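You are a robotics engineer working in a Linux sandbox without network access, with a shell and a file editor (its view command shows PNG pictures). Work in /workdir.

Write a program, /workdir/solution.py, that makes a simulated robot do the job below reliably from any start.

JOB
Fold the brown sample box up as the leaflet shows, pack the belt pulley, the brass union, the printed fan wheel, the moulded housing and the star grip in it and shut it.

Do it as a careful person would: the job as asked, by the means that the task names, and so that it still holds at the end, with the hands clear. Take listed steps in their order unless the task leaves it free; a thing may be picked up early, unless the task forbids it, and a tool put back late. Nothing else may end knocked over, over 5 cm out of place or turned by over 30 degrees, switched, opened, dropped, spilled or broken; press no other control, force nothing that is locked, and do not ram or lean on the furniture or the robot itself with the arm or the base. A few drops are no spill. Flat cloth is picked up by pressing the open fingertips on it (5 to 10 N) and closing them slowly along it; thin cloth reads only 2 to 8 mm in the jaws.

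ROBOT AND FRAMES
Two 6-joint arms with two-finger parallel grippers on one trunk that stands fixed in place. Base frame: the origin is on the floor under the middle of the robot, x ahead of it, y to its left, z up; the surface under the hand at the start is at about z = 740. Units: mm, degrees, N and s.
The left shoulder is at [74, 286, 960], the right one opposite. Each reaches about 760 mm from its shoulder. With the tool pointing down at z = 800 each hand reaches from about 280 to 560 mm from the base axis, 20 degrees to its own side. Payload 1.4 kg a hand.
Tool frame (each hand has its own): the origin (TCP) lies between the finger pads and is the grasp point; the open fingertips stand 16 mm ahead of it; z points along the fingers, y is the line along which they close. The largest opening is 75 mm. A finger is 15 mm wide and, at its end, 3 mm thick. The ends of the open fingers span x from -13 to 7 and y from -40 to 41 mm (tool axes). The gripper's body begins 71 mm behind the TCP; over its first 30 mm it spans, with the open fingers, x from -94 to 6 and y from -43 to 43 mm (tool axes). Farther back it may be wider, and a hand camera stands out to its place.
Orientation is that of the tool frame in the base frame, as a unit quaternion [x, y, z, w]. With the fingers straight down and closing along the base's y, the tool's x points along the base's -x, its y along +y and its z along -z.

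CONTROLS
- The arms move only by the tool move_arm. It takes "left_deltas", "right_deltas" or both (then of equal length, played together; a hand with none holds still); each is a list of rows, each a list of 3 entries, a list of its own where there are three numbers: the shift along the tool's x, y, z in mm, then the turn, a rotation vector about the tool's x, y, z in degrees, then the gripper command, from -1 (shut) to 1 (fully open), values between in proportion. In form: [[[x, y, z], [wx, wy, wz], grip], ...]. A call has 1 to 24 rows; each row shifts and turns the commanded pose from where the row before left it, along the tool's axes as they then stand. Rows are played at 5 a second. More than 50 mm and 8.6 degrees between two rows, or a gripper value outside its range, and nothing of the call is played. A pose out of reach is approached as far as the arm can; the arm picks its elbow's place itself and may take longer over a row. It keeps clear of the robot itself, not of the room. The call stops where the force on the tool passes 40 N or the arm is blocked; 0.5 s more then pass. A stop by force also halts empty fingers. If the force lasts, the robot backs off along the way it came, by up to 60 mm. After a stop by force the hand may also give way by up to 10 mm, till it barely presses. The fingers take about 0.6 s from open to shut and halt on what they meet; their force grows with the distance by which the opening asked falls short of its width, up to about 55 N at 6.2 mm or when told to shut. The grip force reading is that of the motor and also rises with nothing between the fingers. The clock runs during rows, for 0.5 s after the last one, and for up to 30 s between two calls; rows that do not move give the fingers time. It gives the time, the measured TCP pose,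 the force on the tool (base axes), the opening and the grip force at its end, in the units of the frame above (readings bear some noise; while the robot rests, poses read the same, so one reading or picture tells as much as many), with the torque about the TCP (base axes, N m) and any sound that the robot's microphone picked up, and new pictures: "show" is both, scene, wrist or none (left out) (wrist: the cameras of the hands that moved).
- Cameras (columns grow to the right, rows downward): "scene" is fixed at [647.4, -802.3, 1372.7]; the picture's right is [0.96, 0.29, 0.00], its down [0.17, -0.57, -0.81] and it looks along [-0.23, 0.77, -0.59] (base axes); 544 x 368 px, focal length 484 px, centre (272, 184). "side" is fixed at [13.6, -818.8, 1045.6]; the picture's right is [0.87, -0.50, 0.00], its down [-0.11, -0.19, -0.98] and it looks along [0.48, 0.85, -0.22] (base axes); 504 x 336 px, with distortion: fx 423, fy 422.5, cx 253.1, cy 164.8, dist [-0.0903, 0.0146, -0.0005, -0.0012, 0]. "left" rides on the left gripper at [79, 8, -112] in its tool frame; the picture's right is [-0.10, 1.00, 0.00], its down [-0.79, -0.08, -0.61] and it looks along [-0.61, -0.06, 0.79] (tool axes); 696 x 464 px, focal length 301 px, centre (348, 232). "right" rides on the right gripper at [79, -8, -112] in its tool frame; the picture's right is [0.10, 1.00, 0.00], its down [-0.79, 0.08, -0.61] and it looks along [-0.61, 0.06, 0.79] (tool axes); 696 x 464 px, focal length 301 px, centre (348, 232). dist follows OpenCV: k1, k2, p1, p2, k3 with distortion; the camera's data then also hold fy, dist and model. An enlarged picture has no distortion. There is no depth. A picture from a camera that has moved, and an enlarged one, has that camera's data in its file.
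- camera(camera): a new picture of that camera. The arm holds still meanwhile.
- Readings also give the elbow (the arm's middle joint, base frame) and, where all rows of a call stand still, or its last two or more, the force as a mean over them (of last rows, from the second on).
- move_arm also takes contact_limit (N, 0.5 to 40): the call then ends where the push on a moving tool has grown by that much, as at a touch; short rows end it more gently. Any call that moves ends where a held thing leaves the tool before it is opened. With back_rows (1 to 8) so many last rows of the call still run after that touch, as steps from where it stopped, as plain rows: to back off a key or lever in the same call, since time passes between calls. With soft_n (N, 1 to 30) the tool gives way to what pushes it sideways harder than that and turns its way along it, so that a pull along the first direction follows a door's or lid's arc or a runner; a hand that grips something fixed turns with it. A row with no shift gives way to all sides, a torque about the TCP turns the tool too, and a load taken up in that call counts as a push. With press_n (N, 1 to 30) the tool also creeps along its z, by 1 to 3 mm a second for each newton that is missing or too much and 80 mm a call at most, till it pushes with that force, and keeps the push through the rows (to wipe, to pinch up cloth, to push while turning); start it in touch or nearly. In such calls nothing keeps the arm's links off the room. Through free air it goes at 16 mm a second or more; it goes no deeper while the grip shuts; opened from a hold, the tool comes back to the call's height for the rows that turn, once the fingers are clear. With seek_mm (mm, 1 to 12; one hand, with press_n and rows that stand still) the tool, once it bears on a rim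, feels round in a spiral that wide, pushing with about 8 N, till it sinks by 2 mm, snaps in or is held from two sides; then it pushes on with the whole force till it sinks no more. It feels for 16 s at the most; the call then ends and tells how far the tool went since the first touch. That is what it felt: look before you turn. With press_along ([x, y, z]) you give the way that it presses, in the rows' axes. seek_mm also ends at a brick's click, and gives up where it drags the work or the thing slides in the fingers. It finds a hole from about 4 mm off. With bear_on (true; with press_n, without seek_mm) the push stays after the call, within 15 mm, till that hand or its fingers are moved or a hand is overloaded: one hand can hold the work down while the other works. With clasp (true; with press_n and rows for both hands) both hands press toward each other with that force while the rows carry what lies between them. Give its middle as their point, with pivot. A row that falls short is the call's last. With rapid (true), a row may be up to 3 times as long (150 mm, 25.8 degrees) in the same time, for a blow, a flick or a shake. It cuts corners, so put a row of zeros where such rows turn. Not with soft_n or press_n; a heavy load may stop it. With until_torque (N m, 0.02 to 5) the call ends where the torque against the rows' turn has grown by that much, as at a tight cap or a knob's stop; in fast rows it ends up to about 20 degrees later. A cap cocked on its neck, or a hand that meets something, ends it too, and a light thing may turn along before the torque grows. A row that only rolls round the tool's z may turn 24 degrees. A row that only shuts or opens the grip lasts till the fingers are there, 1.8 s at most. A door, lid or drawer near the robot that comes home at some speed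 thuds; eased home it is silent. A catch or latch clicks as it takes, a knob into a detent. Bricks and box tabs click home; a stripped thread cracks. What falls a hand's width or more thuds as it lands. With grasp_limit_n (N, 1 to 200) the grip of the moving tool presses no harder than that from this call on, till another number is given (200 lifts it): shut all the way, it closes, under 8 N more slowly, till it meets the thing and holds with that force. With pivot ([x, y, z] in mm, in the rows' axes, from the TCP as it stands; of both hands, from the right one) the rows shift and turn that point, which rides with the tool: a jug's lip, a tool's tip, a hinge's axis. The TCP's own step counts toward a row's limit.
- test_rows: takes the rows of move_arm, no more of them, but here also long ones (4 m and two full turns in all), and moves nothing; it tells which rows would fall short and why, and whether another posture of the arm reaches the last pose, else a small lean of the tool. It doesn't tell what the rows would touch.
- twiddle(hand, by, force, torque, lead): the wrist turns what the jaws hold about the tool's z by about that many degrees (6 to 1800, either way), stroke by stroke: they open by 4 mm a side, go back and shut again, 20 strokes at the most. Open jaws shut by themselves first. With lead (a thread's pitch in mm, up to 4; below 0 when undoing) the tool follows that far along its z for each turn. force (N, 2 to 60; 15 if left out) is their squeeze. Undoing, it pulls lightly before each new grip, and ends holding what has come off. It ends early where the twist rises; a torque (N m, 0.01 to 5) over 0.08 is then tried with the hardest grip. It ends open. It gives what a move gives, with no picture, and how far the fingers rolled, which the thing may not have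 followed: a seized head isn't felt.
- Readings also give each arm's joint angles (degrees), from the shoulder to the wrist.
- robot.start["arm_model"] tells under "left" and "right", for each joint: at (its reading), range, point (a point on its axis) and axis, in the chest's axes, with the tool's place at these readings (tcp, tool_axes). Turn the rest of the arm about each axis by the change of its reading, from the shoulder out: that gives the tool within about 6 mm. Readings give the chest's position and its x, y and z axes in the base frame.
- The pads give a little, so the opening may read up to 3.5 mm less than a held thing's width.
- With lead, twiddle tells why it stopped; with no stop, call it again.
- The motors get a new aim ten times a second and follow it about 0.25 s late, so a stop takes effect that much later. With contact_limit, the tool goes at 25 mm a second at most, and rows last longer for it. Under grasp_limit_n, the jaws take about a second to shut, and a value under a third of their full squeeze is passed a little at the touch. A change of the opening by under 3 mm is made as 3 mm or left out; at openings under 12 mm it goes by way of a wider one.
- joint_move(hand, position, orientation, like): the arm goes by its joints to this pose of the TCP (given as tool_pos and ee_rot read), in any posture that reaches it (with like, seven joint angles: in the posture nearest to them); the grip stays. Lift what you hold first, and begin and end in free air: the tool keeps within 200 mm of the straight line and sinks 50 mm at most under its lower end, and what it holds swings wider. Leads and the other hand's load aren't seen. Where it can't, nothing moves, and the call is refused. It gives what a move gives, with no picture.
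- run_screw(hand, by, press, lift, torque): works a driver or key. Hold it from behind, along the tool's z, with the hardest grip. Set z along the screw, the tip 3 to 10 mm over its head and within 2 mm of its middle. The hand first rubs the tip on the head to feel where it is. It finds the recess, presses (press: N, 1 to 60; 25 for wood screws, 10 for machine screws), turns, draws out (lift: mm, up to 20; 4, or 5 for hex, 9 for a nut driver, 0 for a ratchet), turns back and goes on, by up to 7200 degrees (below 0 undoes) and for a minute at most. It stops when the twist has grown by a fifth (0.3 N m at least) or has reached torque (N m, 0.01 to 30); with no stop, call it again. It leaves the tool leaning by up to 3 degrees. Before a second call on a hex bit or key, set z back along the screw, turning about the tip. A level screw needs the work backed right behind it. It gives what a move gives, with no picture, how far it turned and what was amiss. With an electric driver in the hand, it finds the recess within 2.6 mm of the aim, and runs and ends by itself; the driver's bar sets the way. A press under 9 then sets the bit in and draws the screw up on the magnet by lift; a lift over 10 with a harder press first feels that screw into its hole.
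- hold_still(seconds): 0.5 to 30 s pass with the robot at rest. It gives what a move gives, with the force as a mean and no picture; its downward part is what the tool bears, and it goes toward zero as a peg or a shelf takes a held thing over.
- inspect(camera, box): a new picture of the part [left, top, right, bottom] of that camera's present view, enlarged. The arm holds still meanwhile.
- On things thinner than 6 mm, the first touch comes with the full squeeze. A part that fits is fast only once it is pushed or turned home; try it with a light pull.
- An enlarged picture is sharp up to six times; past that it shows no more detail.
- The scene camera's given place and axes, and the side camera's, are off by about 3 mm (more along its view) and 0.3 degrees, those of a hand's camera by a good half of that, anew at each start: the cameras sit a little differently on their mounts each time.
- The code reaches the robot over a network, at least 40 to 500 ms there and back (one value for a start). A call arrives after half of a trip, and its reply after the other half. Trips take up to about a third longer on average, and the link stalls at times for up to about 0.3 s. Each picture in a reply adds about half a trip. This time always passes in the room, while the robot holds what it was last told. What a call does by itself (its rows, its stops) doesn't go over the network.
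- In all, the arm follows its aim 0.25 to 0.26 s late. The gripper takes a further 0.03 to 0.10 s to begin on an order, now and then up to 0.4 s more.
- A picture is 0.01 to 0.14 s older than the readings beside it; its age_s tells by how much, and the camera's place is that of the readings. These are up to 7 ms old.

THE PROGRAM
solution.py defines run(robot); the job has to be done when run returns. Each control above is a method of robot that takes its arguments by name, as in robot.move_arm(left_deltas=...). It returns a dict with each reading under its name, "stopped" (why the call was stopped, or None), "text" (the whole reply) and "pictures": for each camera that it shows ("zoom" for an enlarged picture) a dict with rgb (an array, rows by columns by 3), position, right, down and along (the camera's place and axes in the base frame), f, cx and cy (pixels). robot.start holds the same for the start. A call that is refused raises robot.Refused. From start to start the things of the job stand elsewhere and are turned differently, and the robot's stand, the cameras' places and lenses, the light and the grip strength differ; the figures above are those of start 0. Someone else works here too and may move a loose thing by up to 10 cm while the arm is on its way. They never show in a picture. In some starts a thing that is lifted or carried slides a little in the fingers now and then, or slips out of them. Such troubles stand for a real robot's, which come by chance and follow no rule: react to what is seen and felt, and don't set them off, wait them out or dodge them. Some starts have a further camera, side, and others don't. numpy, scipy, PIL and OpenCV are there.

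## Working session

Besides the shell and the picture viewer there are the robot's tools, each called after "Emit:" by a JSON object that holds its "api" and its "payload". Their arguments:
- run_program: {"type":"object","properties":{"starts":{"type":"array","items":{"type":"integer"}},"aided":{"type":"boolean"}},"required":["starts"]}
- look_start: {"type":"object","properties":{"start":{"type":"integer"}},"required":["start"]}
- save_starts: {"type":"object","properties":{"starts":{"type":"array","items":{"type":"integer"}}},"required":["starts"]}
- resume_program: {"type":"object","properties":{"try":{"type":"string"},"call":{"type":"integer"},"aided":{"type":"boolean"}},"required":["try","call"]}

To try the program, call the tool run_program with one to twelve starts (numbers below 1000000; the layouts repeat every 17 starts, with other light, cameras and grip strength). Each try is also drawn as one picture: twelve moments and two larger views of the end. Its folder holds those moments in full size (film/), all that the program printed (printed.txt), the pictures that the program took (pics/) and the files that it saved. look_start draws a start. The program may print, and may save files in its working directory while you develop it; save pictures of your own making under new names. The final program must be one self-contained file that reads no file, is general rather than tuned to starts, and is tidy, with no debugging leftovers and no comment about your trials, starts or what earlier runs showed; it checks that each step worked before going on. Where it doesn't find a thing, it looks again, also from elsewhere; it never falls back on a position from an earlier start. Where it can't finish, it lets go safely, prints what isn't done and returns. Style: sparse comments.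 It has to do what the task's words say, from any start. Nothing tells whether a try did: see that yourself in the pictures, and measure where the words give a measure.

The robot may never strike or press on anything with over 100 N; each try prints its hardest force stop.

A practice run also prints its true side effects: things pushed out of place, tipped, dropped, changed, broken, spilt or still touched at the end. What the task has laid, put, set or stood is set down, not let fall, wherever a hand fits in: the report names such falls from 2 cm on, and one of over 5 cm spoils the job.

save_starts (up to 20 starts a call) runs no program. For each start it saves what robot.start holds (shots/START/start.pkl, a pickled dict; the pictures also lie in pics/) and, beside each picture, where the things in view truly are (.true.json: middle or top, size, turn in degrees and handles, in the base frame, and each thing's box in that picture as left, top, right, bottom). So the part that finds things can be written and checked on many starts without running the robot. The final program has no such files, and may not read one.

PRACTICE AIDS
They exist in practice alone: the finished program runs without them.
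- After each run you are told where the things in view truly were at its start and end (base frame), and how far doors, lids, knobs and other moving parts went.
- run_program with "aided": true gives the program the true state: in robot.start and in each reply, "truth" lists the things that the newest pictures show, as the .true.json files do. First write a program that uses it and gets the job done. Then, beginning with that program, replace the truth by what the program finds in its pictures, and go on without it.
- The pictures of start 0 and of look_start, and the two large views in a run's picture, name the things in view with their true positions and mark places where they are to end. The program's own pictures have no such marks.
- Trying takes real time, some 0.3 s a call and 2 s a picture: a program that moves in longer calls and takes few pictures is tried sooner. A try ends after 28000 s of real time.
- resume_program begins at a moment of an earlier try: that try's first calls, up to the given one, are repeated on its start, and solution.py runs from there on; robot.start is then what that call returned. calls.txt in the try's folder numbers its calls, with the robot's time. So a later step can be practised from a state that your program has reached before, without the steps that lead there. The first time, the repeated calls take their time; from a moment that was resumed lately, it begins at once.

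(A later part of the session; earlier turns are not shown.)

Emit:
{"api": "run_program", "payload": {"starts": [13,5,7,1,14,9], "aided": true}}

```text
start 13: the program ran to its end; ended at 700 s after 231 calls; force stops 0; side effects: none; picture: runs/065_start13/film.png
truly, at the start (base frame, mm): brown sample box middle [404.0, -59.0, 741.0], turned -89.0 degrees; belt pulley middle [320.0, 217.0, 748.0], turned -58.0 degrees; brown sample box inside top [406.0, -59.0, 743.0], turned -89.0 degrees; brass union middle [452.0, 261.0, 749.0], turned -21.0 degrees; printed fan wheel middle [285.0, -249.0, 749.0], turned -98.0 degrees; moulded housing middle [430.0, -262.0, 748.0], turned 105.0 degrees; star grip middle [356.0, -331.0, 749.0], turned -88.0 degrees; brown sample box right front ear middle [313.0, -175.0, 741.0], turned to -0.0 degrees (shut 90.0, open 0.0); brown sample box right side middle [407.0, -173.0, 741.0], turned to 0.0 degrees (shut 90.0, open 0.0); brown sample box left front ear middle [307.0, 53.0, 741.0], turned to -0.0 degrees (shut 90.0, open 0.0); brown sample box front wall middle [312.0, -61.0, 741.0], turned to -0.0 degrees (shut 90.0, open 0.0); brown sample box wall top middle [286.0, -62.0, 741.0], turned to -0.0 degrees (shut 90.0, open 0.0); brown sample box inner wall middle [261.0, -62.0, 741.0], turned to 0.0 degrees (shut 90.0, open 0.0); brown sample box right back ear middle [498.0, -170.0, 741.0], turned to 0.0 degrees (shut 90.0, open 0.0); brown sample box left side middle [401.0, 55.0, 741.0], turned to 0.0 degrees (shut 90.0, open 0.0); brown sample box back wall middle [496.0, -56.0, 741.0], turned to -0.0 degrees (shut 90.0, open 0.0)
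truly, at the end (base frame, mm): brown sample box middle [338.0, -12.0, 741.0], turned -91.0 degrees; belt pulley middle [365.0, 13.0, 751.0], turned -178.0 degrees; brown sample box inside top [340.0, -12.0, 743.0], turned -91.0 degrees; brass union middle [312.0, 41.0, 752.0], turned 148.0 degrees; printed fan wheel middle [315.0, -9.0, 752.0], turned 15.0 degrees; moulded housing middle [313.0, -62.0, 751.0], turned -91.0 degrees; star grip middle [366.0, -34.0, 752.0], turned 75.0 degrees; brown sample box wall top middle [272.0, -11.0, 787.0], turned to 85.6 degrees (shut 90.0, open 0.0); brown sample box lid flap middle [280.0, -11.0, 768.0], turned to 86.6 degrees (shut 90.0, open 0.0); brown sample box lid middle [345.0, -12.0, 786.0], turned to 93.0 degrees (shut 90.0, open 0.0); brown sample box inner wall middle [276.0, -11.0, 765.0], turned to 93.5 degrees (shut 90.0, open 0.0); brown sample box front wall middle [269.0, -11.0, 764.0], turned to 89.4 degrees (shut 90.0, open 0.0); brown sample box left side middle [339.0, 80.0, 764.0], turned to 89.6 degrees (shut 90.0, open 0.0); brown sample box left lid wing middle [344.0, 71.0, 770.0], turned to 103.2 degrees (shut 90.0, open 0.0); brown sample box right front ear middle [271.0, -74.0, 764.0], turned to 89.6 degrees (shut 90.0, open 0.0); brown sample box left front ear middle [273.0, 52.0, 764.0], turned to 89.6 degrees (shut 90.0, open 0.0)
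truly, parts that move: brown sample box right front ear turns from 90 (shut) to 0 (open) degrees: -0 at the start, -3.3 to 112.7 on the way, 89.6 at the end; brown sample box right side turns from 90 (shut) to 0 (open) degrees: 0 at the start, -0.1 to 136.2 on the way, 90.9 at the end; brown sample box left front ear turns from 90 (shut) to 0 (open) degrees: -0 at the start, -2.8 to 115.8 on the way, 89.6 at the end; brown sample box front wall turns from 90 (shut) to 0 (open) degrees: -0 at the start, -0.1 to 90.7 on the way, 89.4 at the end; brown sample box wall top turns from 90 (shut) to 0 (open) degrees: -0 at the start, -0 to 96.6 on the way, 85.6 at the end; brown sample box inner wall turns from 90 (shut) to 0 (open) degrees: 0 at the start, 0 to 106.3 on the way, 93.5 at the end; brown sample box right back ear turns from 90 (shut) to 0 (open) degrees: 0 at the start, -3.3 to 172 on the way, 89 at the end; brown sample box left side turns from 90 (shut) to 0 (open) degrees: 0 at the start, -0.1 to 135.9 on the way, 89.6 at the end

start 5: the program ran to its end; ended at 729 s after 256 calls; force stops 0; side effects: none; picture: runs/065_start5/film.png
truly, at the start (base frame, mm): brown sample box middle [279.0, 120.0, 741.0], turned -80.0 degrees; belt pulley middle [248.0, 306.0, 748.0], turned -101.0 degrees; brown sample box inside top [280.0, 120.0, 743.0], turned -80.0 degrees; brass union middle [384.0, 323.0, 749.0], turned 8.0 degrees; printed fan wheel middle [255.0, -187.0, 749.0], turned -70.0 degrees; moulded housing middle [353.0, -193.0, 748.0], turned 71.0 degrees; star grip middle [307.0, -301.0, 749.0], turned -94.0 degrees; brown sample box back wall middle [369.0, 136.0, 741.0], turned to -0.0 degrees (shut 90.0, open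 0.0); brown sample box left back ear middle [349.0, 248.0, 741.0], turned to 0.0 degrees (shut 90.0, open 0.0); brown sample box lid middle [454.0, 150.0, 741.0], turned to -0.0 degrees (shut 90.0, open 0.0); brown sample box left lid wing middle [439.0, 253.0, 741.0], turned to 0.0 degrees (shut 90.0, open 0.0); brown sample box left side middle [259.0, 232.0, 741.0], turned to 0.0 degrees (shut 90.0, open 0.0); brown sample box right back ear middle [388.0, 23.0, 741.0], turned to 0.0 degrees (shut 90.0, open 0.0); brown sample box right side middle [298.0, 7.0, 741.0], turned to 0.0 degrees (shut 90.0, open 0.0); brown sample box right lid wing middle [475.0, 49.0, 741.0], turned to 0.0 degrees (shut 90.0, open 0.0); brown sample box right front ear middle [205.0, -9.0, 741.0], turned to -0.0 degrees (shut 90.0, open 0.0)
truly, at the end (base frame, mm): brown sample box middle [367.0, 11.0, 741.0], turned -90.0 degrees; belt pulley middle [392.0, 42.0, 751.0], turned 93.0 degrees; brown sample box inside top [369.0, 11.0, 743.0], turned -90.0 degrees; brass union middle [340.0, 65.0, 752.0], turned -91.0 degrees; printed fan wheel middle [394.0, -19.0, 752.0], turned 75.0 degrees; moulded housing middle [342.0, -42.0, 751.0], turned 90.0 degrees; star grip middle [342.0, 8.0, 752.0], turned 75.0 degrees; brown sample box wall top middle [301.0, 11.0, 787.0], turned to 82.6 degrees (shut 90.0, open 0.0); brown sample box lid middle [374.0, 11.0, 783.0], turned to 95.5 degrees (shut 90.0, open 0.0); brown sample box inner wall middle [305.0, 11.0, 765.0], turned to 96.4 degrees (shut 90.0, open 0.0); brown sample box front wall middle [298.0, 11.0, 764.0], turned to 89.4 degrees (shut 90.0, open 0.0); brown sample box lid flap middle [309.0, 11.0, 762.0], turned to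 84.1 degrees (shut 90.0, open 0.0); brown sample box left side middle [367.0, 102.0, 764.0], turned to 89.9 degrees (shut 90.0, open 0.0); brown sample box right front ear middle [301.0, -52.0, 764.0], turned to 89.6 degrees (shut 90.0, open 0.0); brown sample box left lid wing middle [372.0, 94.0, 767.0], turned to 102.7 degrees (shut 90.0, open 0.0); brown sample box left front ear middle [301.0, 74.0, 764.0], turned to 89.6 degrees (shut 90.0, open 0.0)
truly, parts that move: brown sample box back wall turns from 90 (shut) to 0 (open) degrees: -0 at the start, -0.6 to 26.6 on the way, 18.7 at the end; brown sample box left back ear turns from 90 (shut) to 0 (open) degrees: 0 at the start, -1.8 to 171.7 on the way, 89.6 at the end; brown sample box lid turns from 90 (shut) to 0 (open) degrees: -0 at the start, -0 to 95.5 on the way, 95.5 at the end; brown sample box left lid wing turns from 90 (shut) to 0 (open) degrees: 0 at the start, 0 to 172 on the way, 102.7 at the end; brown sample box left side turns from 90 (shut) to 0 (open) degrees: 0 at the start, -0.1 to 135.3 on the way, 89.9 at the end; brown sample box right back ear turns from 90 (shut) to 0 (open) degrees: 0 at the start, -1.6 to 171.1 on the way, 88.9 at the end; brown sample box right side turns from 90 (shut) to 0 (open) degrees: 0 at the start, -0.1 to 135.2 on the way, 90.1 at the end; brown sample box right lid wing turns from 90 (shut) to 0 (open) degrees: 0 at the start, -10.9 to 172 on the way, 98.5 at the end

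start 7: the program ran to its end; ended at 743 s after 267 calls; force stops 0; side effects: sample pulley was dropped, not set down; belt pulley was let fall 6 cm into its place; picture: runs/065_start7/film.png
truly, at the start (base frame, mm): brown sample box middle [347.0, -33.0, 741.0], turned -110.0 degrees; belt pulley middle [299.0, 173.0, 748.0], turned -94.0 degrees; brown sample box inside top [348.0, -34.0, 743.0], turned -110.0 degrees; brass union middle [406.0, 222.0, 749.0], turned 9.0 degrees; printed fan wheel middle [250.0, -296.0, 749.0], turned -75.0 degrees; moulded housing middle [396.0, -290.0, 748.0], turned 62.0 degrees; star grip middle [314.0, -336.0, 749.0], turned -97.0 degrees; brown sample box left front ear middle [296.0, 106.0, 741.0], turned to -0.0 degrees (shut 90.0, open 0.0); brown sample box left side middle [385.0, 74.0, 741.0], turned to 0.0 degrees (shut 90.0, open 0.0); brown sample box front wall middle [260.0, -2.0, 741.0], turned to -0.0 degrees (shut 90.0, open 0.0); brown sample box right side middle [308.0, -141.0, 741.0], turned to 0.0 degrees (shut 90.0, open 0.0); brown sample box right back ear middle [394.0, -172.0, 741.0], turned to 0.0 degrees (shut 90.0, open 0.0); brown sample box wall top middle [236.0, 6.0, 741.0], turned to -0.0 degrees (shut 90.0, open 0.0); brown sample box inner wall middle [212.0, 15.0, 741.0], turned to 0.0 degrees (shut 90.0, open 0.0); brown sample box right front ear middle [219.0, -109.0, 741.0], turned to -0.0 degrees (shut 90.0, open 0.0); brown sample box left back ear middle [471.0, 43.0, 741.0], turned to 0.0 degrees (shut 90.0, open 0.0)
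truly, at the end (base frame, mm): brown sample box middle [339.0, 7.0, 741.0], turned -89.0 degrees; belt pulley middle [368.0, 45.0, 751.0], turned 159.0 degrees; brown sample box inside top [341.0, 7.0, 743.0], turned -89.0 degrees; brass union middle [315.0, 58.0, 752.0], turned -149.0 degrees; printed fan wheel middle [316.0, 5.0, 752.0], turned 68.0 degrees; moulded housing middle [367.0, -20.0, 751.0], turned 91.0 degrees; star grip middle [308.0, -45.0, 752.0], turned 74.0 degrees; brown sample box wall top middle [273.0, 6.0, 787.0], turned to 86.0 degrees (shut 90.0, open 0.0); brown sample box lid flap middle [282.0, 6.0, 767.0], turned to 86.4 degrees (shut 90.0, open 0.0); brown sample box lid middle [346.0, 7.0, 786.0], turned to 93.1 degrees (shut 90.0, open 0.0); brown sample box inner wall middle [277.0, 6.0, 765.0], turned to 93.0 degrees (shut 90.0, open 0.0); brown sample box front wall middle [270.0, 6.0, 764.0], turned to 89.4 degrees (shut 90.0, open 0.0); brown sample box left side middle [337.0, 99.0, 764.0], turned to 90.1 degrees (shut 90.0, open 0.0); brown sample box left lid wing middle [342.0, 90.0, 770.0], turned to 103.2 degrees (shut 90.0, open 0.0); brown sample box right front ear middle [275.0, -57.0, 763.0], turned to 89.6 degrees (shut 90.0, open 0.0); brown sample box left front ear middle [272.0, 69.0, 764.0], turned to 89.6 degrees (shut 90.0, open 0.0)
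truly, parts that move: brown sample box left front ear turns from 90 (shut) to 0 (open) degrees: -0 at the start, -2.8 to 120 on the way, 89.6 at the end; brown sample box left side turns from 90 (shut) to 0 (open) degrees: 0 at the start, -0.1 to 135.9 on the way, 90.1 at the end; brown sample box front wall turns from 90 (shut) to 0 (open) degrees: -0 at the start, -0.1 to 90.7 on the way, 89.4 at the end; brown sample box right side turns from 90 (shut) to 0 (open) degrees: 0 at the start, -0.1 to 136 on the way, 91.1 at the end; brown sample box right back ear turns from 90 (shut) to 0 (open) degrees: 0 at the start, -3.1 to 169.9 on the way, 88.2 at the end; brown sample box wall top turns from 90 (shut) to 0 (open) degrees: -0 at the start, -0 to 97.3 on the way, 86 at the end; brown sample box inner wall turns from 90 (shut) to 0 (open) degrees: 0 at the start, 0 to 109.3 on the way, 93 at the end; brown sample box right front ear turns from 90 (shut) to 0 (open) degrees: -0 at the start, -3.1 to 113.1 on the way, 89.6 at the end

start 1: the program ran to its end; ended at 785 s after 247 calls; force stops 0; side effects: none; picture: runs/065_start1/film.png
truly, at the start (base frame, mm): brown sample box middle [375.0, 114.0, 741.0], turned -85.0 degrees; belt pulley middle [332.0, 293.0, 748.0], turned -83.0 degrees; brown sample box inside top [377.0, 114.0, 743.0], turned -85.0 degrees; brass union middle [472.0, 333.0, 749.0], turned -13.0 degrees; printed fan wheel middle [320.0, -176.0, 749.0], turned -102.0 degrees; moulded housing middle [460.0, -194.0, 748.0], turned 52.0 degrees; star grip middle [368.0, -252.0, 749.0], turned -69.0 degrees; brown sample box front wall middle [284.0, 105.0, 741.0], turned to -0.0 degrees (shut 90.0, open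 0.0); brown sample box wall top middle [258.0, 102.0, 741.0], turned to -0.0 degrees (shut 90.0, open 0.0); brown sample box inner wall middle [233.0, 100.0, 741.0], turned to 0.0 degrees (shut 90.0, open 0.0); brown sample box left front ear middle [271.0, 218.0, 741.0], turned to -0.0 degrees (shut 90.0, open 0.0); brown sample box right front ear middle [292.0, -9.0, 741.0], turned to -0.0 degrees (shut 90.0, open 0.0); brown sample box left side middle [364.0, 227.0, 741.0], turned to 0.0 degrees (shut 90.0, open 0.0); brown sample box right side middle [386.0, 0.0, 741.0], turned to 0.0 degrees (shut 90.0, open 0.0); brown sample box back wall middle [467.0, 122.0, 741.0], turned to -0.0 degrees (shut 90.0, open 0.0); brown sample box left back ear middle [455.0, 236.0, 741.0], turned to 0.0 degrees (shut 90.0, open 0.0)
truly, at the end (base frame, mm): brown sample box middle [338.0, -1.0, 741.0], turned -88.0 degrees; belt pulley middle [313.0, 44.0, 751.0], turned 145.0 degrees; brown sample box inside top [340.0, -1.0, 743.0], turned -88.0 degrees; brass union middle [363.0, 20.0, 752.0], turned -88.0 degrees; printed fan wheel middle [314.0, -2.0, 752.0], turned 13.0 degrees; moulded housing middle [316.0, -50.0, 751.0], turned 92.0 degrees; star grip middle [368.0, -24.0, 752.0], turned -32.0 degrees; brown sample box wall top middle [272.0, -3.0, 787.0], turned to 85.9 degrees (shut 90.0, open 0.0); brown sample box lid flap middle [281.0, -3.0, 768.0], turned to 86.5 degrees (shut 90.0, open 0.0); brown sample box lid middle [346.0, -1.0, 786.0], turned to 93.0 degrees (shut 90.0, open 0.0); brown sample box inner wall middle [276.0, -3.0, 765.0], turned to 93.2 degrees (shut 90.0, open 0.0); brown sample box front wall middle [269.0, -4.0, 764.0], turned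 to 89.4 degrees (shut 90.0, open 0.0); brown sample box left lid wing middle [340.0, 82.0, 770.0], turned to 103.2 degrees (shut 90.0, open 0.0); brown sample box left side middle [335.0, 90.0, 764.0], turned to 89.9 degrees (shut 90.0, open 0.0); brown sample box right front ear middle [275.0, -66.0, 764.0], turned to 89.6 degrees (shut 90.0, open 0.0); brown sample box left front ear middle [270.0, 59.0, 764.0], turned to 89.6 degrees (shut 90.0, open 0.0)
truly, parts that move: brown sample box front wall turns from 90 (shut) to 0 (open) degrees: -0 at the start, -0.1 to 90.7 on the way, 89.4 at the end; brown sample box wall top turns from 90 (shut) to 0 (open) degrees: -0 at the start, -0 to 96.5 on the way, 85.9 at the end; brown sample box inner wall turns from 90 (shut) to 0 (open) degrees: 0 at the start, 0 to 105.8 on the way, 93.2 at the end; brown sample box left front ear turns from 90 (shut) to 0 (open) degrees: -0 at the start, -2.3 to 116 on the way, 89.6 at the end; brown sample box right front ear turns from 90 (shut) to 0 (open) degrees: -0 at the start, -2.3 to 113.2 on the way, 89.6 at the end; brown sample box left side turns from 90 (shut) to 0 (open) degrees: 0 at the start, -0.1 to 135.6 on the way, 89.9 at the end; brown sample box right side turns from 90 (shut) to 0 (open) degrees: 0 at the start, -0.1 to 135.6 on the way, 90.3 at the end; brown sample box back wall turns from 90 (shut) to 0 (open) degrees: -0 at the start, -0.7 to 39.8 on the way, 28.6 at the end

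start 14: the program ran to its end; ended at 113 s after 36 calls; force stops 0; side effects: none; picture: runs/065_start14/film.png
truly, at the start (base frame, mm): brown sample box middle [506.0, -98.0, 741.0], turned -122.0 degrees; belt pulley middle [379.0, 165.0, 748.0], turned -119.0 degrees; brown sample box inside top [507.0, -99.0, 743.0], turned -122.0 degrees; brass union middle [477.0, 191.0, 749.0], turned 0.0 degrees; printed fan wheel middle [402.0, -300.0, 749.0], turned -63.0 degrees; moulded housing middle [479.0, -280.0, 748.0], turned 83.0 degrees; star grip middle [463.0, -336.0, 749.0], turned -94.0 degrees; brown sample box right side middle [445.0, -195.0, 741.0], turned to 0.0 degrees (shut 90.0, open 0.0); brown sample box right back ear middle [522.0, -243.0, 741.0], turned to 0.0 degrees (shut 90.0, open 0.0); brown sample box right front ear middle [365.0, -144.0, 741.0], turned to -0.0 degrees (shut 90.0, open 0.0); brown sample box right lid wing middle [603.0, -283.0, 741.0], turned to 0.0 degrees (shut 90.0, open 0.0); brown sample box back wall middle [583.0, -147.0, 741.0], turned to -0.0 degrees (shut 90.0, open 0.0); brown sample box front wall middle [428.0, -49.0, 741.0], turned to -0.0 degrees (shut 90.0, open 0.0); brown sample box wall top middle [406.0, -35.0, 741.0], turned to -0.0 degrees (shut 90.0, open 0.0); brown sample box inner wall middle [385.0, -22.0, 741.0], turned to 0.0 degrees (shut 90.0, open 0.0); brown sample box lid middle [656.0, -194.0, 741.0], turned to 0.0 degrees (shut 90.0, open 0.0)
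truly, at the end (base frame, mm): brown sample box middle [506.0, -98.0, 741.0], turned -122.0 degrees; belt pulley middle [410.0, 231.0, 748.0], turned -111.0 degrees; brown sample box inside top [507.0, -99.0, 743.0], turned -122.0 degrees; brass union middle [481.0, 227.0, 749.0], turned 0.0 degrees; printed fan wheel middle [402.0, -300.0, 749.0], turned -63.0 degrees; moulded housing middle [479.0, -280.0, 748.0], turned 83.0 degrees; star grip middle [463.0, -336.0, 749.0], turned -94.0 degrees; brown sample box left front ear middle [487.0, 48.0, 741.0], turned to -0.0 degrees (shut 90.0, open 0.0); brown sample box right front ear middle [365.0, -144.0, 741.0], turned to -0.0 degrees (shut 90.0, open 0.0); brown sample box right side middle [445.0, -195.0, 741.0], turned to 0.0 degrees (shut 90.0, open 0.0); brown sample box inner wall middle [385.0, -22.0, 741.0], turned to 0.0 degrees (shut 90.0, open 0.0); brown sample box wall top middle [406.0, -35.0, 741.0], turned to -0.0 degrees (shut 90.0, open 0.0); brown sample box front wall middle [428.0, -49.0, 741.0], turned to -0.0 degrees (shut 90.0, open 0.0); brown sample box left side middle [567.0, -2.0, 741.0], turned to 0.0 degrees (shut 90.0, open 0.0); brown sample box right back ear middle [522.0, -243.0, 741.0], turned to 0.0 degrees (shut 90.0, open 0.0); brown sample box back wall middle [583.0, -147.0, 741.0], turned to -0.0 degrees (shut 90.0, open 0.0)
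truly, parts that move: brown sample box right side turns from 90 (shut) to 0 (open) degrees: 0 at the start, 0 to 0 on the way, 0 at the end; brown sample box right back ear turns from 90 (shut) to 0 (open) degrees: 0 at the start, 0 to 0 on the way, 0 at the end; brown sample box right front ear turns from 90 (shut) to 0 (open) degrees: -0 at the start, -0 to -0 on the way, -0 at the end; brown sample box right lid wing turns from 90 (shut) to 0 (open) degrees: 0 at the start, 0 to 0 on the way, 0 at the end; brown sample box back wall turns from 90 (shut) to 0 (open) degrees: -0 at the start, -0 to -0 on the way, -0 at the end; brown sample box front wall turns from 90 (shut) to 0 (open) degrees: -0 at the start, -0 to -0 on the way, -0 at the end; brown sample box wall top turns from 90 (shut) to 0 (open) degrees: -0 at the start, -0 to -0 on the way, -0 at the end; brown sample box inner wall turns from 90 (shut) to 0 (open) degrees: 0 at the start, 0 to 0 on the way, 0 at the end

start 9: the program ran to its end; ended at 530 s after 170 calls; force stops 0; side effects: brass union was let fall 4 cm into its place; picture: runs/065_start9/film.png
truly, at the start (base frame, mm): brown sample box middle [443.0, -13.0, 741.0], turned -117.0 degrees; belt pulley middle [338.0, 215.0, 748.0], turned -118.0 degrees; brown sample box inside top [444.0, -14.0, 743.0], turned -117.0 degrees; brass union middle [473.0, 261.0, 749.0], turned 2.0 degrees; printed fan wheel middle [318.0, -198.0, 749.0], turned -75.0 degrees; moulded housing middle [461.0, -244.0, 748.0], turned 85.0 degrees; star grip middle [395.0, -344.0, 749.0], turned -124.0 degrees; brown sample box inner wall middle [315.0, 51.0, 741.0], turned to 0.0 degrees (shut 90.0, open 0.0); brown sample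 box wall top middle [338.0, 40.0, 741.0], turned to -0.0 degrees (shut 90.0, open 0.0); brown sample box right side middle [392.0, -115.0, 741.0], turned to 0.0 degrees (shut 90.0, open 0.0); brown sample box front wall middle [361.0, 28.0, 741.0], turned to -0.0 degrees (shut 90.0, open 0.0); brown sample box right front ear middle [307.0, -73.0, 741.0], turned to -0.0 degrees (shut 90.0, open 0.0); brown sample box right back ear middle [473.0, -156.0, 741.0], turned to 0.0 degrees (shut 90.0, open 0.0); brown sample box left front ear middle [410.0, 131.0, 741.0], turned to -0.0 degrees (shut 90.0, open 0.0); brown sample box right lid wing middle [558.0, -187.0, 741.0], turned to 0.0 degrees (shut 90.0, open 0.0); brown sample box back wall middle [525.0, -54.0, 741.0], turned to -0.0 degrees (shut 90.0, open 0.0)
truly, at the end (base frame, mm): brown sample box middle [349.0, 3.0, 741.0], turned -89.0 degrees; belt pulley middle [338.0, 215.0, 748.0], turned -118.0 degrees; brown sample box inside top [351.0, 3.0, 743.0], turned -89.0 degrees; brass union middle [421.0, 178.0, 749.0], turned -54.0 degrees; printed fan wheel middle [318.0, -198.0, 749.0], turned -75.0 degrees; moulded housing middle [461.0, -244.0, 748.0], turned 85.0 degrees; star grip middle [395.0, -344.0, 749.0], turned -124.0 degrees; brown sample box left lid wing middle [486.0, 95.0, 826.0], turned to 83.8 degrees (shut 90.0, open 0.0); brown sample box left back ear middle [413.0, 71.0, 764.0], turned to 91.6 degrees (shut 90.0, open 0.0); brown sample box left side middle [347.0, 95.0, 764.0], turned to 89.3 degrees (shut 90.0, open 0.0); brown sample box back wall middle [437.0, 5.0, 753.0], turned to 31.4 degrees (shut 90.0, open 0.0); brown sample box left front ear middle [282.0, 65.0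, 764.0], turned to 89.6 degrees (shut 90.0, open 0.0); brown sample box lid middle [499.0, 6.0, 813.0], turned to 17.6 degrees (shut 90.0, open 0.0); brown sample box lid flap middle [534.0, 7.0, 879.0], turned to 61.0 degrees (shut 90.0, open 0.0); brown sample box wall top middle [283.0, 2.0, 787.0], turned to 84.4 degrees (shut 90.0, open 0.0); brown sample box inner wall middle [287.0, 2.0, 765.0], turned to 94.7 degrees (shut 90.0, open 0.0)
truly, parts that move: brown sample box inner wall turns from 90 (shut) to 0 (open) degrees: 0 at the start, 0 to 106.7 on the way, 94.7 at the end; brown sample box wall top turns from 90 (shut) to 0 (open) degrees: -0 at the start, -0 to 96.5 on the way, 84.4 at the end; brown sample box right side turns from 90 (shut) to 0 (open) degrees: 0 at the start, -0.1 to 135.8 on the way, 91 at the end; brown sample box front wall turns from 90 (shut) to 0 (open) degrees: -0 at the start, -0.1 to 90.7 on the way, 89.4 at the end; brown sample box right front ear turns from 90 (shut) to 0 (open) degrees: -0 at the start, -2.7 to 113 on the way, 89.6 at the end; brown sample box right back ear turns from 90 (shut) to 0 (open) degrees: 0 at the start, -2.7 to 171.1 on the way, 89.7 at the end; brown sample box left front ear turns from 90 (shut) to 0 (open) degrees: -0 at the start, -1.7 to 117.8 on the way, 89.6 at the end; brown sample box right lid wing turns from 90 (shut) to 0 (open) degrees: 0 at the start, -11.2 to 172 on the way, 80.3 at the end
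```

```bash
cd /workdir; cp -r src tmp/src_bak2; f() { cut -c1-170 $1 | grep -v "CLASH.*box"; }; echo 14; f runs/065_start14/log.txt | tail -12; echo 9; f runs/065_start9/log.txt | sed -n '/^# wings/,$p'; echo 7; f runs/065_start7/log.txt | sed -n '/^# pack/,/^# shut/p' | head -16; grep -h "STOP\|SHORT\|SOUND" runs/065*/log.txt | cut -c1-200
```

```text
14
# clear 6 20
parts 400 -292, 479 193, 372 81, 378 166,
11 took 474 194 32 | -179 230 3 | F -2 -0 0 w 34 | dB 1 -2 0 0 |
14 put | -196 263 3 | F 1 -0 -3 w 34 | dB 1 -2 0 0 |
parts 401 -293, 371 79, 378 166, 481 229,
21 took 378 165 38 | -248 155 1 | F -0 -1 0 w 37 | dB 1 -2 0 0 |
24 put | -257 225 1 | F 1 1 -4 w 37 | dB 1 -2 0 0 |
parts 401 -297, 371 79, 407 231, 481 229,
parts 401 -292, 371 77, 408 230, 477 230,
35 took 408 230 38 | -257 224 0 | F -2 0 -1 w 36 | dB 2 -2 0 0 |
STOP 36 stopped in row 2 (left hand): the held thing left the tool; the commanded pose is now the measured one
FAILED 36 clear the arm was stopped [897, 1334, 758]
9
# wings 142 450
146 pinched | 154 104 80 | F -2 -1 1 w 2 | dB 7 3 -1 0 | 36.4 35.4 26.3 16.4 61.3
147 rocked | 191 91 23 | F 6 -3 -1 w 2 | dB 26 5 -1 37 | 79.5 79.1 25.6 11.4 61.2
153 flat | 189 53 12 | F -1 -2 -15 w 22 | dB 25 2 -1 37 | 172.0 79.7 25.6 11.3 61.2
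159 flat | 186 -52 10 | F 1 2 -14 w 22 | dB 25 2 -1 37 | 172.0 172.0 25.6 11.6 61.1
161 rocked back | 147 92 89 | F -4 2 1 w 2 | dB 4 5 0 1 | 79.1 79.5 29.9 24.5 61.0
162 rest | dB 4 4 0 0 | 83.8 80.3 31.4 17.6 61.0
# pack 162 506
parts 457 -253, 391 -350, 473 255, 314 -204, 334 214,
168 took 521 282 31 | 179 283 1 | F -2 0 -1 w 34 | dB 4 3 0 0 |
STOP 170 stopped in row 15 (left hand): the held thing left the tool; the commanded pose is now the measured one
FAILED 170 pack the arm was stopped [1372, 1353, 797, 758]
7
# pack 171 501
parts 401 -301, 420 210, 369 129, 309 230,
176 took 418 211 32 | 72 211 -0 | F 0 -0 -1 w 34 | dB -6 9 1 0 |
181 put | -24 51 4 | F -0 -1 -3 w 34 | dB -7 9 1 0 |
parts 396 -305, 366 132, 310 230,
parts 395 -305, 370 129, 309 230,
parts 396 -304, 365 132, 308 229,
parts 399 -305, 369 129, 310 230,
parts 311 231, 317 -343, 250 -307,
194 took 317 -343 32 | -40 -339 3 | F -1 -0 0 w 34 | dB -7 9 1 0 |
CLASH 195 hands -12
SHORT 196 right hand out of reach, approached as far as the arm can: row 24 (row 24: the arm would meet the other arm; short by 11.0 mm and 6.0 degrees)
SHORT 197 right hand out of reach, approached as far as the arm can: row 1 (row 1: the arm would meet the other arm; short by 24.0 mm and 9.0 degrees)
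SHORT 198 right hand out of reach, approached as far as the arm can: row 1 (row 1: the arm would meet the other arm; short by 8.0 mm and 8.0 degrees)
CLASH 198 hands -12
SHORT 199 right hand out of reach, approached as far as the arm can: row 1 (row 1: the arm would meet the other arm; short by 13.0 mm and 8.0 degrees)
SOUND 127 heard: click, click
SOUND 108 heard: click, click
STOP 36 stopped in row 2 (left hand): the held thing left the tool; the commanded pose is now the measured one
SOUND 133 heard: click, click
SOUND 117 heard: click, click
SHORT 196 right hand out of reach, approached as far as the arm can: row 24 (row 24: the arm would meet the other arm; short by 11.0 mm and 6.0 degrees)
SHORT 197 right hand out of reach, approached as far as the arm can: row 1 (row 1: the arm would meet the other arm; short by 24.0 mm and 9.0 degrees)
SHORT 198 right hand out of reach, approached as far as the arm can: row 1 (row 1: the arm would meet the other arm; short by 8.0 mm and 8.0 degrees)
SHORT 199 right hand out of reach, approached as far as the arm can: row 1 (row 1: the arm would meet the other arm; short by 13.0 mm and 8.0 degrees)
SHORT 200 right hand out of reach, approached as far as the arm can: row 1 (row 1: the arm would meet the other arm; short by 13.0 mm and 8.0 degrees)
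SHORT 201 right hand out of reach, approached as far as the arm can: row 5 (row 5: the arm would meet the other arm; short by 4.0 mm and 0.0 degrees)
SHORT 202 right hand out of reach, approached as far as the arm can: row 1 (row 1: the arm would meet the other arm; short by 21.0 mm and 3.0 degrees)
SHORT 203 right hand out of reach, approached as far as the arm can: row 1 (row 1: the arm would meet the other arm; short by 21.0 mm and 3.0 degrees)
SHORT 204 right hand out of reach, approached as far as the arm can: row 1 (row 1: the arm would meet the other arm; short by 8.0 mm and 0.0 degrees)
SHORT 205 right hand out of reach, approached as far as the arm can: row 1 (row 1: the arm would meet the other arm; short by 35.0 mm and 8.0 degrees)
SHORT 212 left hand out of reach, approached as far as the arm can: row 17 (row 17: the arm would meet the other arm; short by 13.0 mm and 7.0 degrees)
SHORT 213 left hand out of reach, approached as far as the arm can: row 1 (row 1: the arm would meet the other arm; short by 10.0 mm and 8.0 degrees)
SHORT 214 left hand out of reach, approached as far as the arm can: row 1 (row 1: the arm would meet the other arm; short by 15.0 mm and 8.0 degrees)
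SHORT 215 left hand out of reach, approached as far as the arm can: row 1 (row 1: the arm would meet the other arm; short by 17.0 mm and 8.0 degrees)
SHORT 216 left hand out of reach, approached as far as the arm can: row 1 (row 1: the arm would meet the other arm; short by 26.0 mm and 8.0 degrees)
SHORT 217 left hand out of reach, approached as far as the arm can: row 1 (row 1: the arm would meet the other arm; short by 49.0 mm and 6.0 degrees)
SHORT 218 left hand out of reach, approached as far as the arm can: row 1 (row 1: the arm would meet the other arm; short by 49.0 mm and 6.0 degrees)
SHORT 219 left hand out of reach, approached as far as the arm can: row 1 (row 1: the arm would meet the other arm; short by 13.0 mm and 7.0 degrees)
SOUND 108 heard: click, click
STOP 170 stopped in row 15 (left hand): the held thing left the tool; the commanded pose is now the measured one
```

```bash
cd /workdir && for s in 13 5 7 1 9; do echo $s; cut -c1-140 runs/065_start$s/log.txt | grep -E "ear rest| back up|turned|rocked back|nudged|l64|z28" ; done
```

```text
13
103 z28 | -51 48 28 | F 1 -2 -6 w 34 | dB 9 4 -2 0 | 90.5 96.5 34.8 92.4 90.3 89.9 89.7
121 ear rest | 78 75 64 | F -0 0 2 w 44 | dB 5 -5 -0 0 | 90.8
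128 ear rest | 82 -76 69 | F 1 0 3 w 44 | dB 8 -2 -0 0 | 90.2
134 back up | 63 -105 117 | F -4 2 1 w 0 | dB 9 -4 0 3 | (-0.0) 16.9 90.1 (90.7)
140 turned | 176 -51 126 | F 0 -1 -1 w 2 | dB 5 -3 -0 0 | 125.6 (-0.0) 11.4
161 rocked back | 144 93 94 | F -2 1 1 w 2 | dB 4 -2 1 0 | 79.6 80.5 35.3 6.1 64.7
216 nudged | 150 75 86 | F 2 -2 -1 w 0 | dB 4 -2 0 0 | 112.8 99.4 27.0 1.5 64.7
222 l64 -3 -1 -5 | -32 87 48 | F -1 -2 -15 w 0 | dB 3 -3 -1 0 | (28.7) 68.0 64.4 103.4 (99.3)
5
128 z28 | -52 46 29 | F -0 0 -7 w 34 | dB 23 5 -1 0 | 90.3 95.2 33.6 92.0 90.0 89.7 89.6
146 ear rest | 79 79 67 | F 7 -4 2 w 44 | dB 23 3 0 0 | 90.0
153 ear rest | 81 -78 67 | F 4 2 3 w 44 | dB 23 3 0 0 | 90.0
159 back up | 62 -112 111 | F -7 4 3 w 0 | dB 23 6 -1 3 | (-0.3) 12.4 90.1 (89.9)
165 turned | 178 -50 111 | F 4 -0 -5 w 2 | dB 18 3 1 0 | 114.0 (-0.3) 47.3
186 rocked back | 149 91 89 | F -2 1 1 w 2 | dB 19 6 -0 1 | 79.2 79.0 25.6 32.0 59.8
241 nudged | 149 77 85 | F 1 -2 -1 w 0 | dB 19 4 0 0 | 114.2 109.6 18.8 16.3 59.8
247 l64 -0 -4 -4 | -28 90 46 | F -2 -2 -13 w 0 | dB 18 3 0 0 | (18.7) 66.0 59.7 103.4 (99.3)
7
112 z28 | -48 46 30 | F -1 0 -6 w 34 | dB -2 15 -1 0 | 90.3 97.1 28.1 89.7 90.0 89.7 89.8
130 ear rest | 81 79 66 | F 8 -3 2 w 44 | dB -5 7 1 0 | 90.7
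137 ear rest | 80 -73 69 | F 8 5 1 w 44 | dB -4 8 1 0 | 89.3
143 back up | 64 -110 112 | F -3 4 3 w 0 | dB -0 8 2 3 | (-0.1) 15.0 90.1 (90.6)
149 turned | 179 -49 122 | F 5 1 -5 w 2 | dB -7 8 2 0 | 123.2 (-0.1) 15.5
170 rocked back | 146 92 92 | F -3 1 1 w 2 | dB -6 9 1 0 | 80.4 80.5 34.4 5.1 64.4
253 nudged | 154 75 86 | F 2 -0 0 w 0 | dB -7 9 2 0 | 112.8 109.6 27.2 0.0 64.4
259 l64 -1 -6 -4 | -31 88 49 | F 1 -2 -16 w 0 | dB -8 9 1 0 | (28.5) 67.6 64.1 103.4 (99.4)
1
122 z28 | -47 44 31 | F 1 -1 -7 w 34 | dB -2 4 -2 0 | 90.4 95.5 29.7 92.4 90.1 89.8 89.6
140 ear rest | 80 77 67 | F 0 -0 2 w 44 | dB -3 0 -0 0 | 91.3
147 ear rest | 80 -79 70 | F 5 3 1 w 44 | dB -4 1 0 0 | 91.5
153 back up | 64 -115 112 | F -5 4 3 w 0 | dB 1 1 0 3 | (-0.1) 13.9 91.4 (91.1)
159 turned | 177 -54 124 | F -1 1 -1 w 2 | dB -8 1 -0 1 | 128.7 (-0.1) 4.1
180 rocked back | 148 91 93 | F -3 -0 -0 w 2 | dB -7 -0 0 2 | 80.2 80.0 34.1 6.8 66.4
233 nudged | 157 75 85 | F 3 -1 -1 w 0 | dB -8 1 -0 0 | 115.7 109.9 27.7 -1.2 66.4
239 l64 -0 -5 -3 | -29 85 48 | F 0 -1 -14 w 0 | dB -8 1 -0 0 | (28.6) 66.3 66.1 103.4 (98.8)
9
103 z28 | -48 47 30 | F -0 1 -5 w 34 | dB 13 8 -2 0 | 90.4 96.0 33.3 92.2 90.2 89.8 89.7
121 ear rest | 84 76 67 | F -10 5 1 w 44 | dB 9 2 1 0 | 92.6
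128 ear rest | 81 -76 67 | F -5 -3 2 w 44 | dB 9 2 0 0 | 90.8
134 back up | 63 -110 112 | F -4 4 3 w 0 | dB 14 2 0 3 | (-0.2) 15.1 91.5 (92.5)
140 turned | 177 -50 115 | F 6 1 -7 w 2 | dB 7 3 1 0 | 115.5 (-0.2) 43.7
161 rocked back | 147 92 89 | F -4 2 1 w 2 | dB 4 5 0 1 | 79.1 79.5 29.9 24.5 61.0
```

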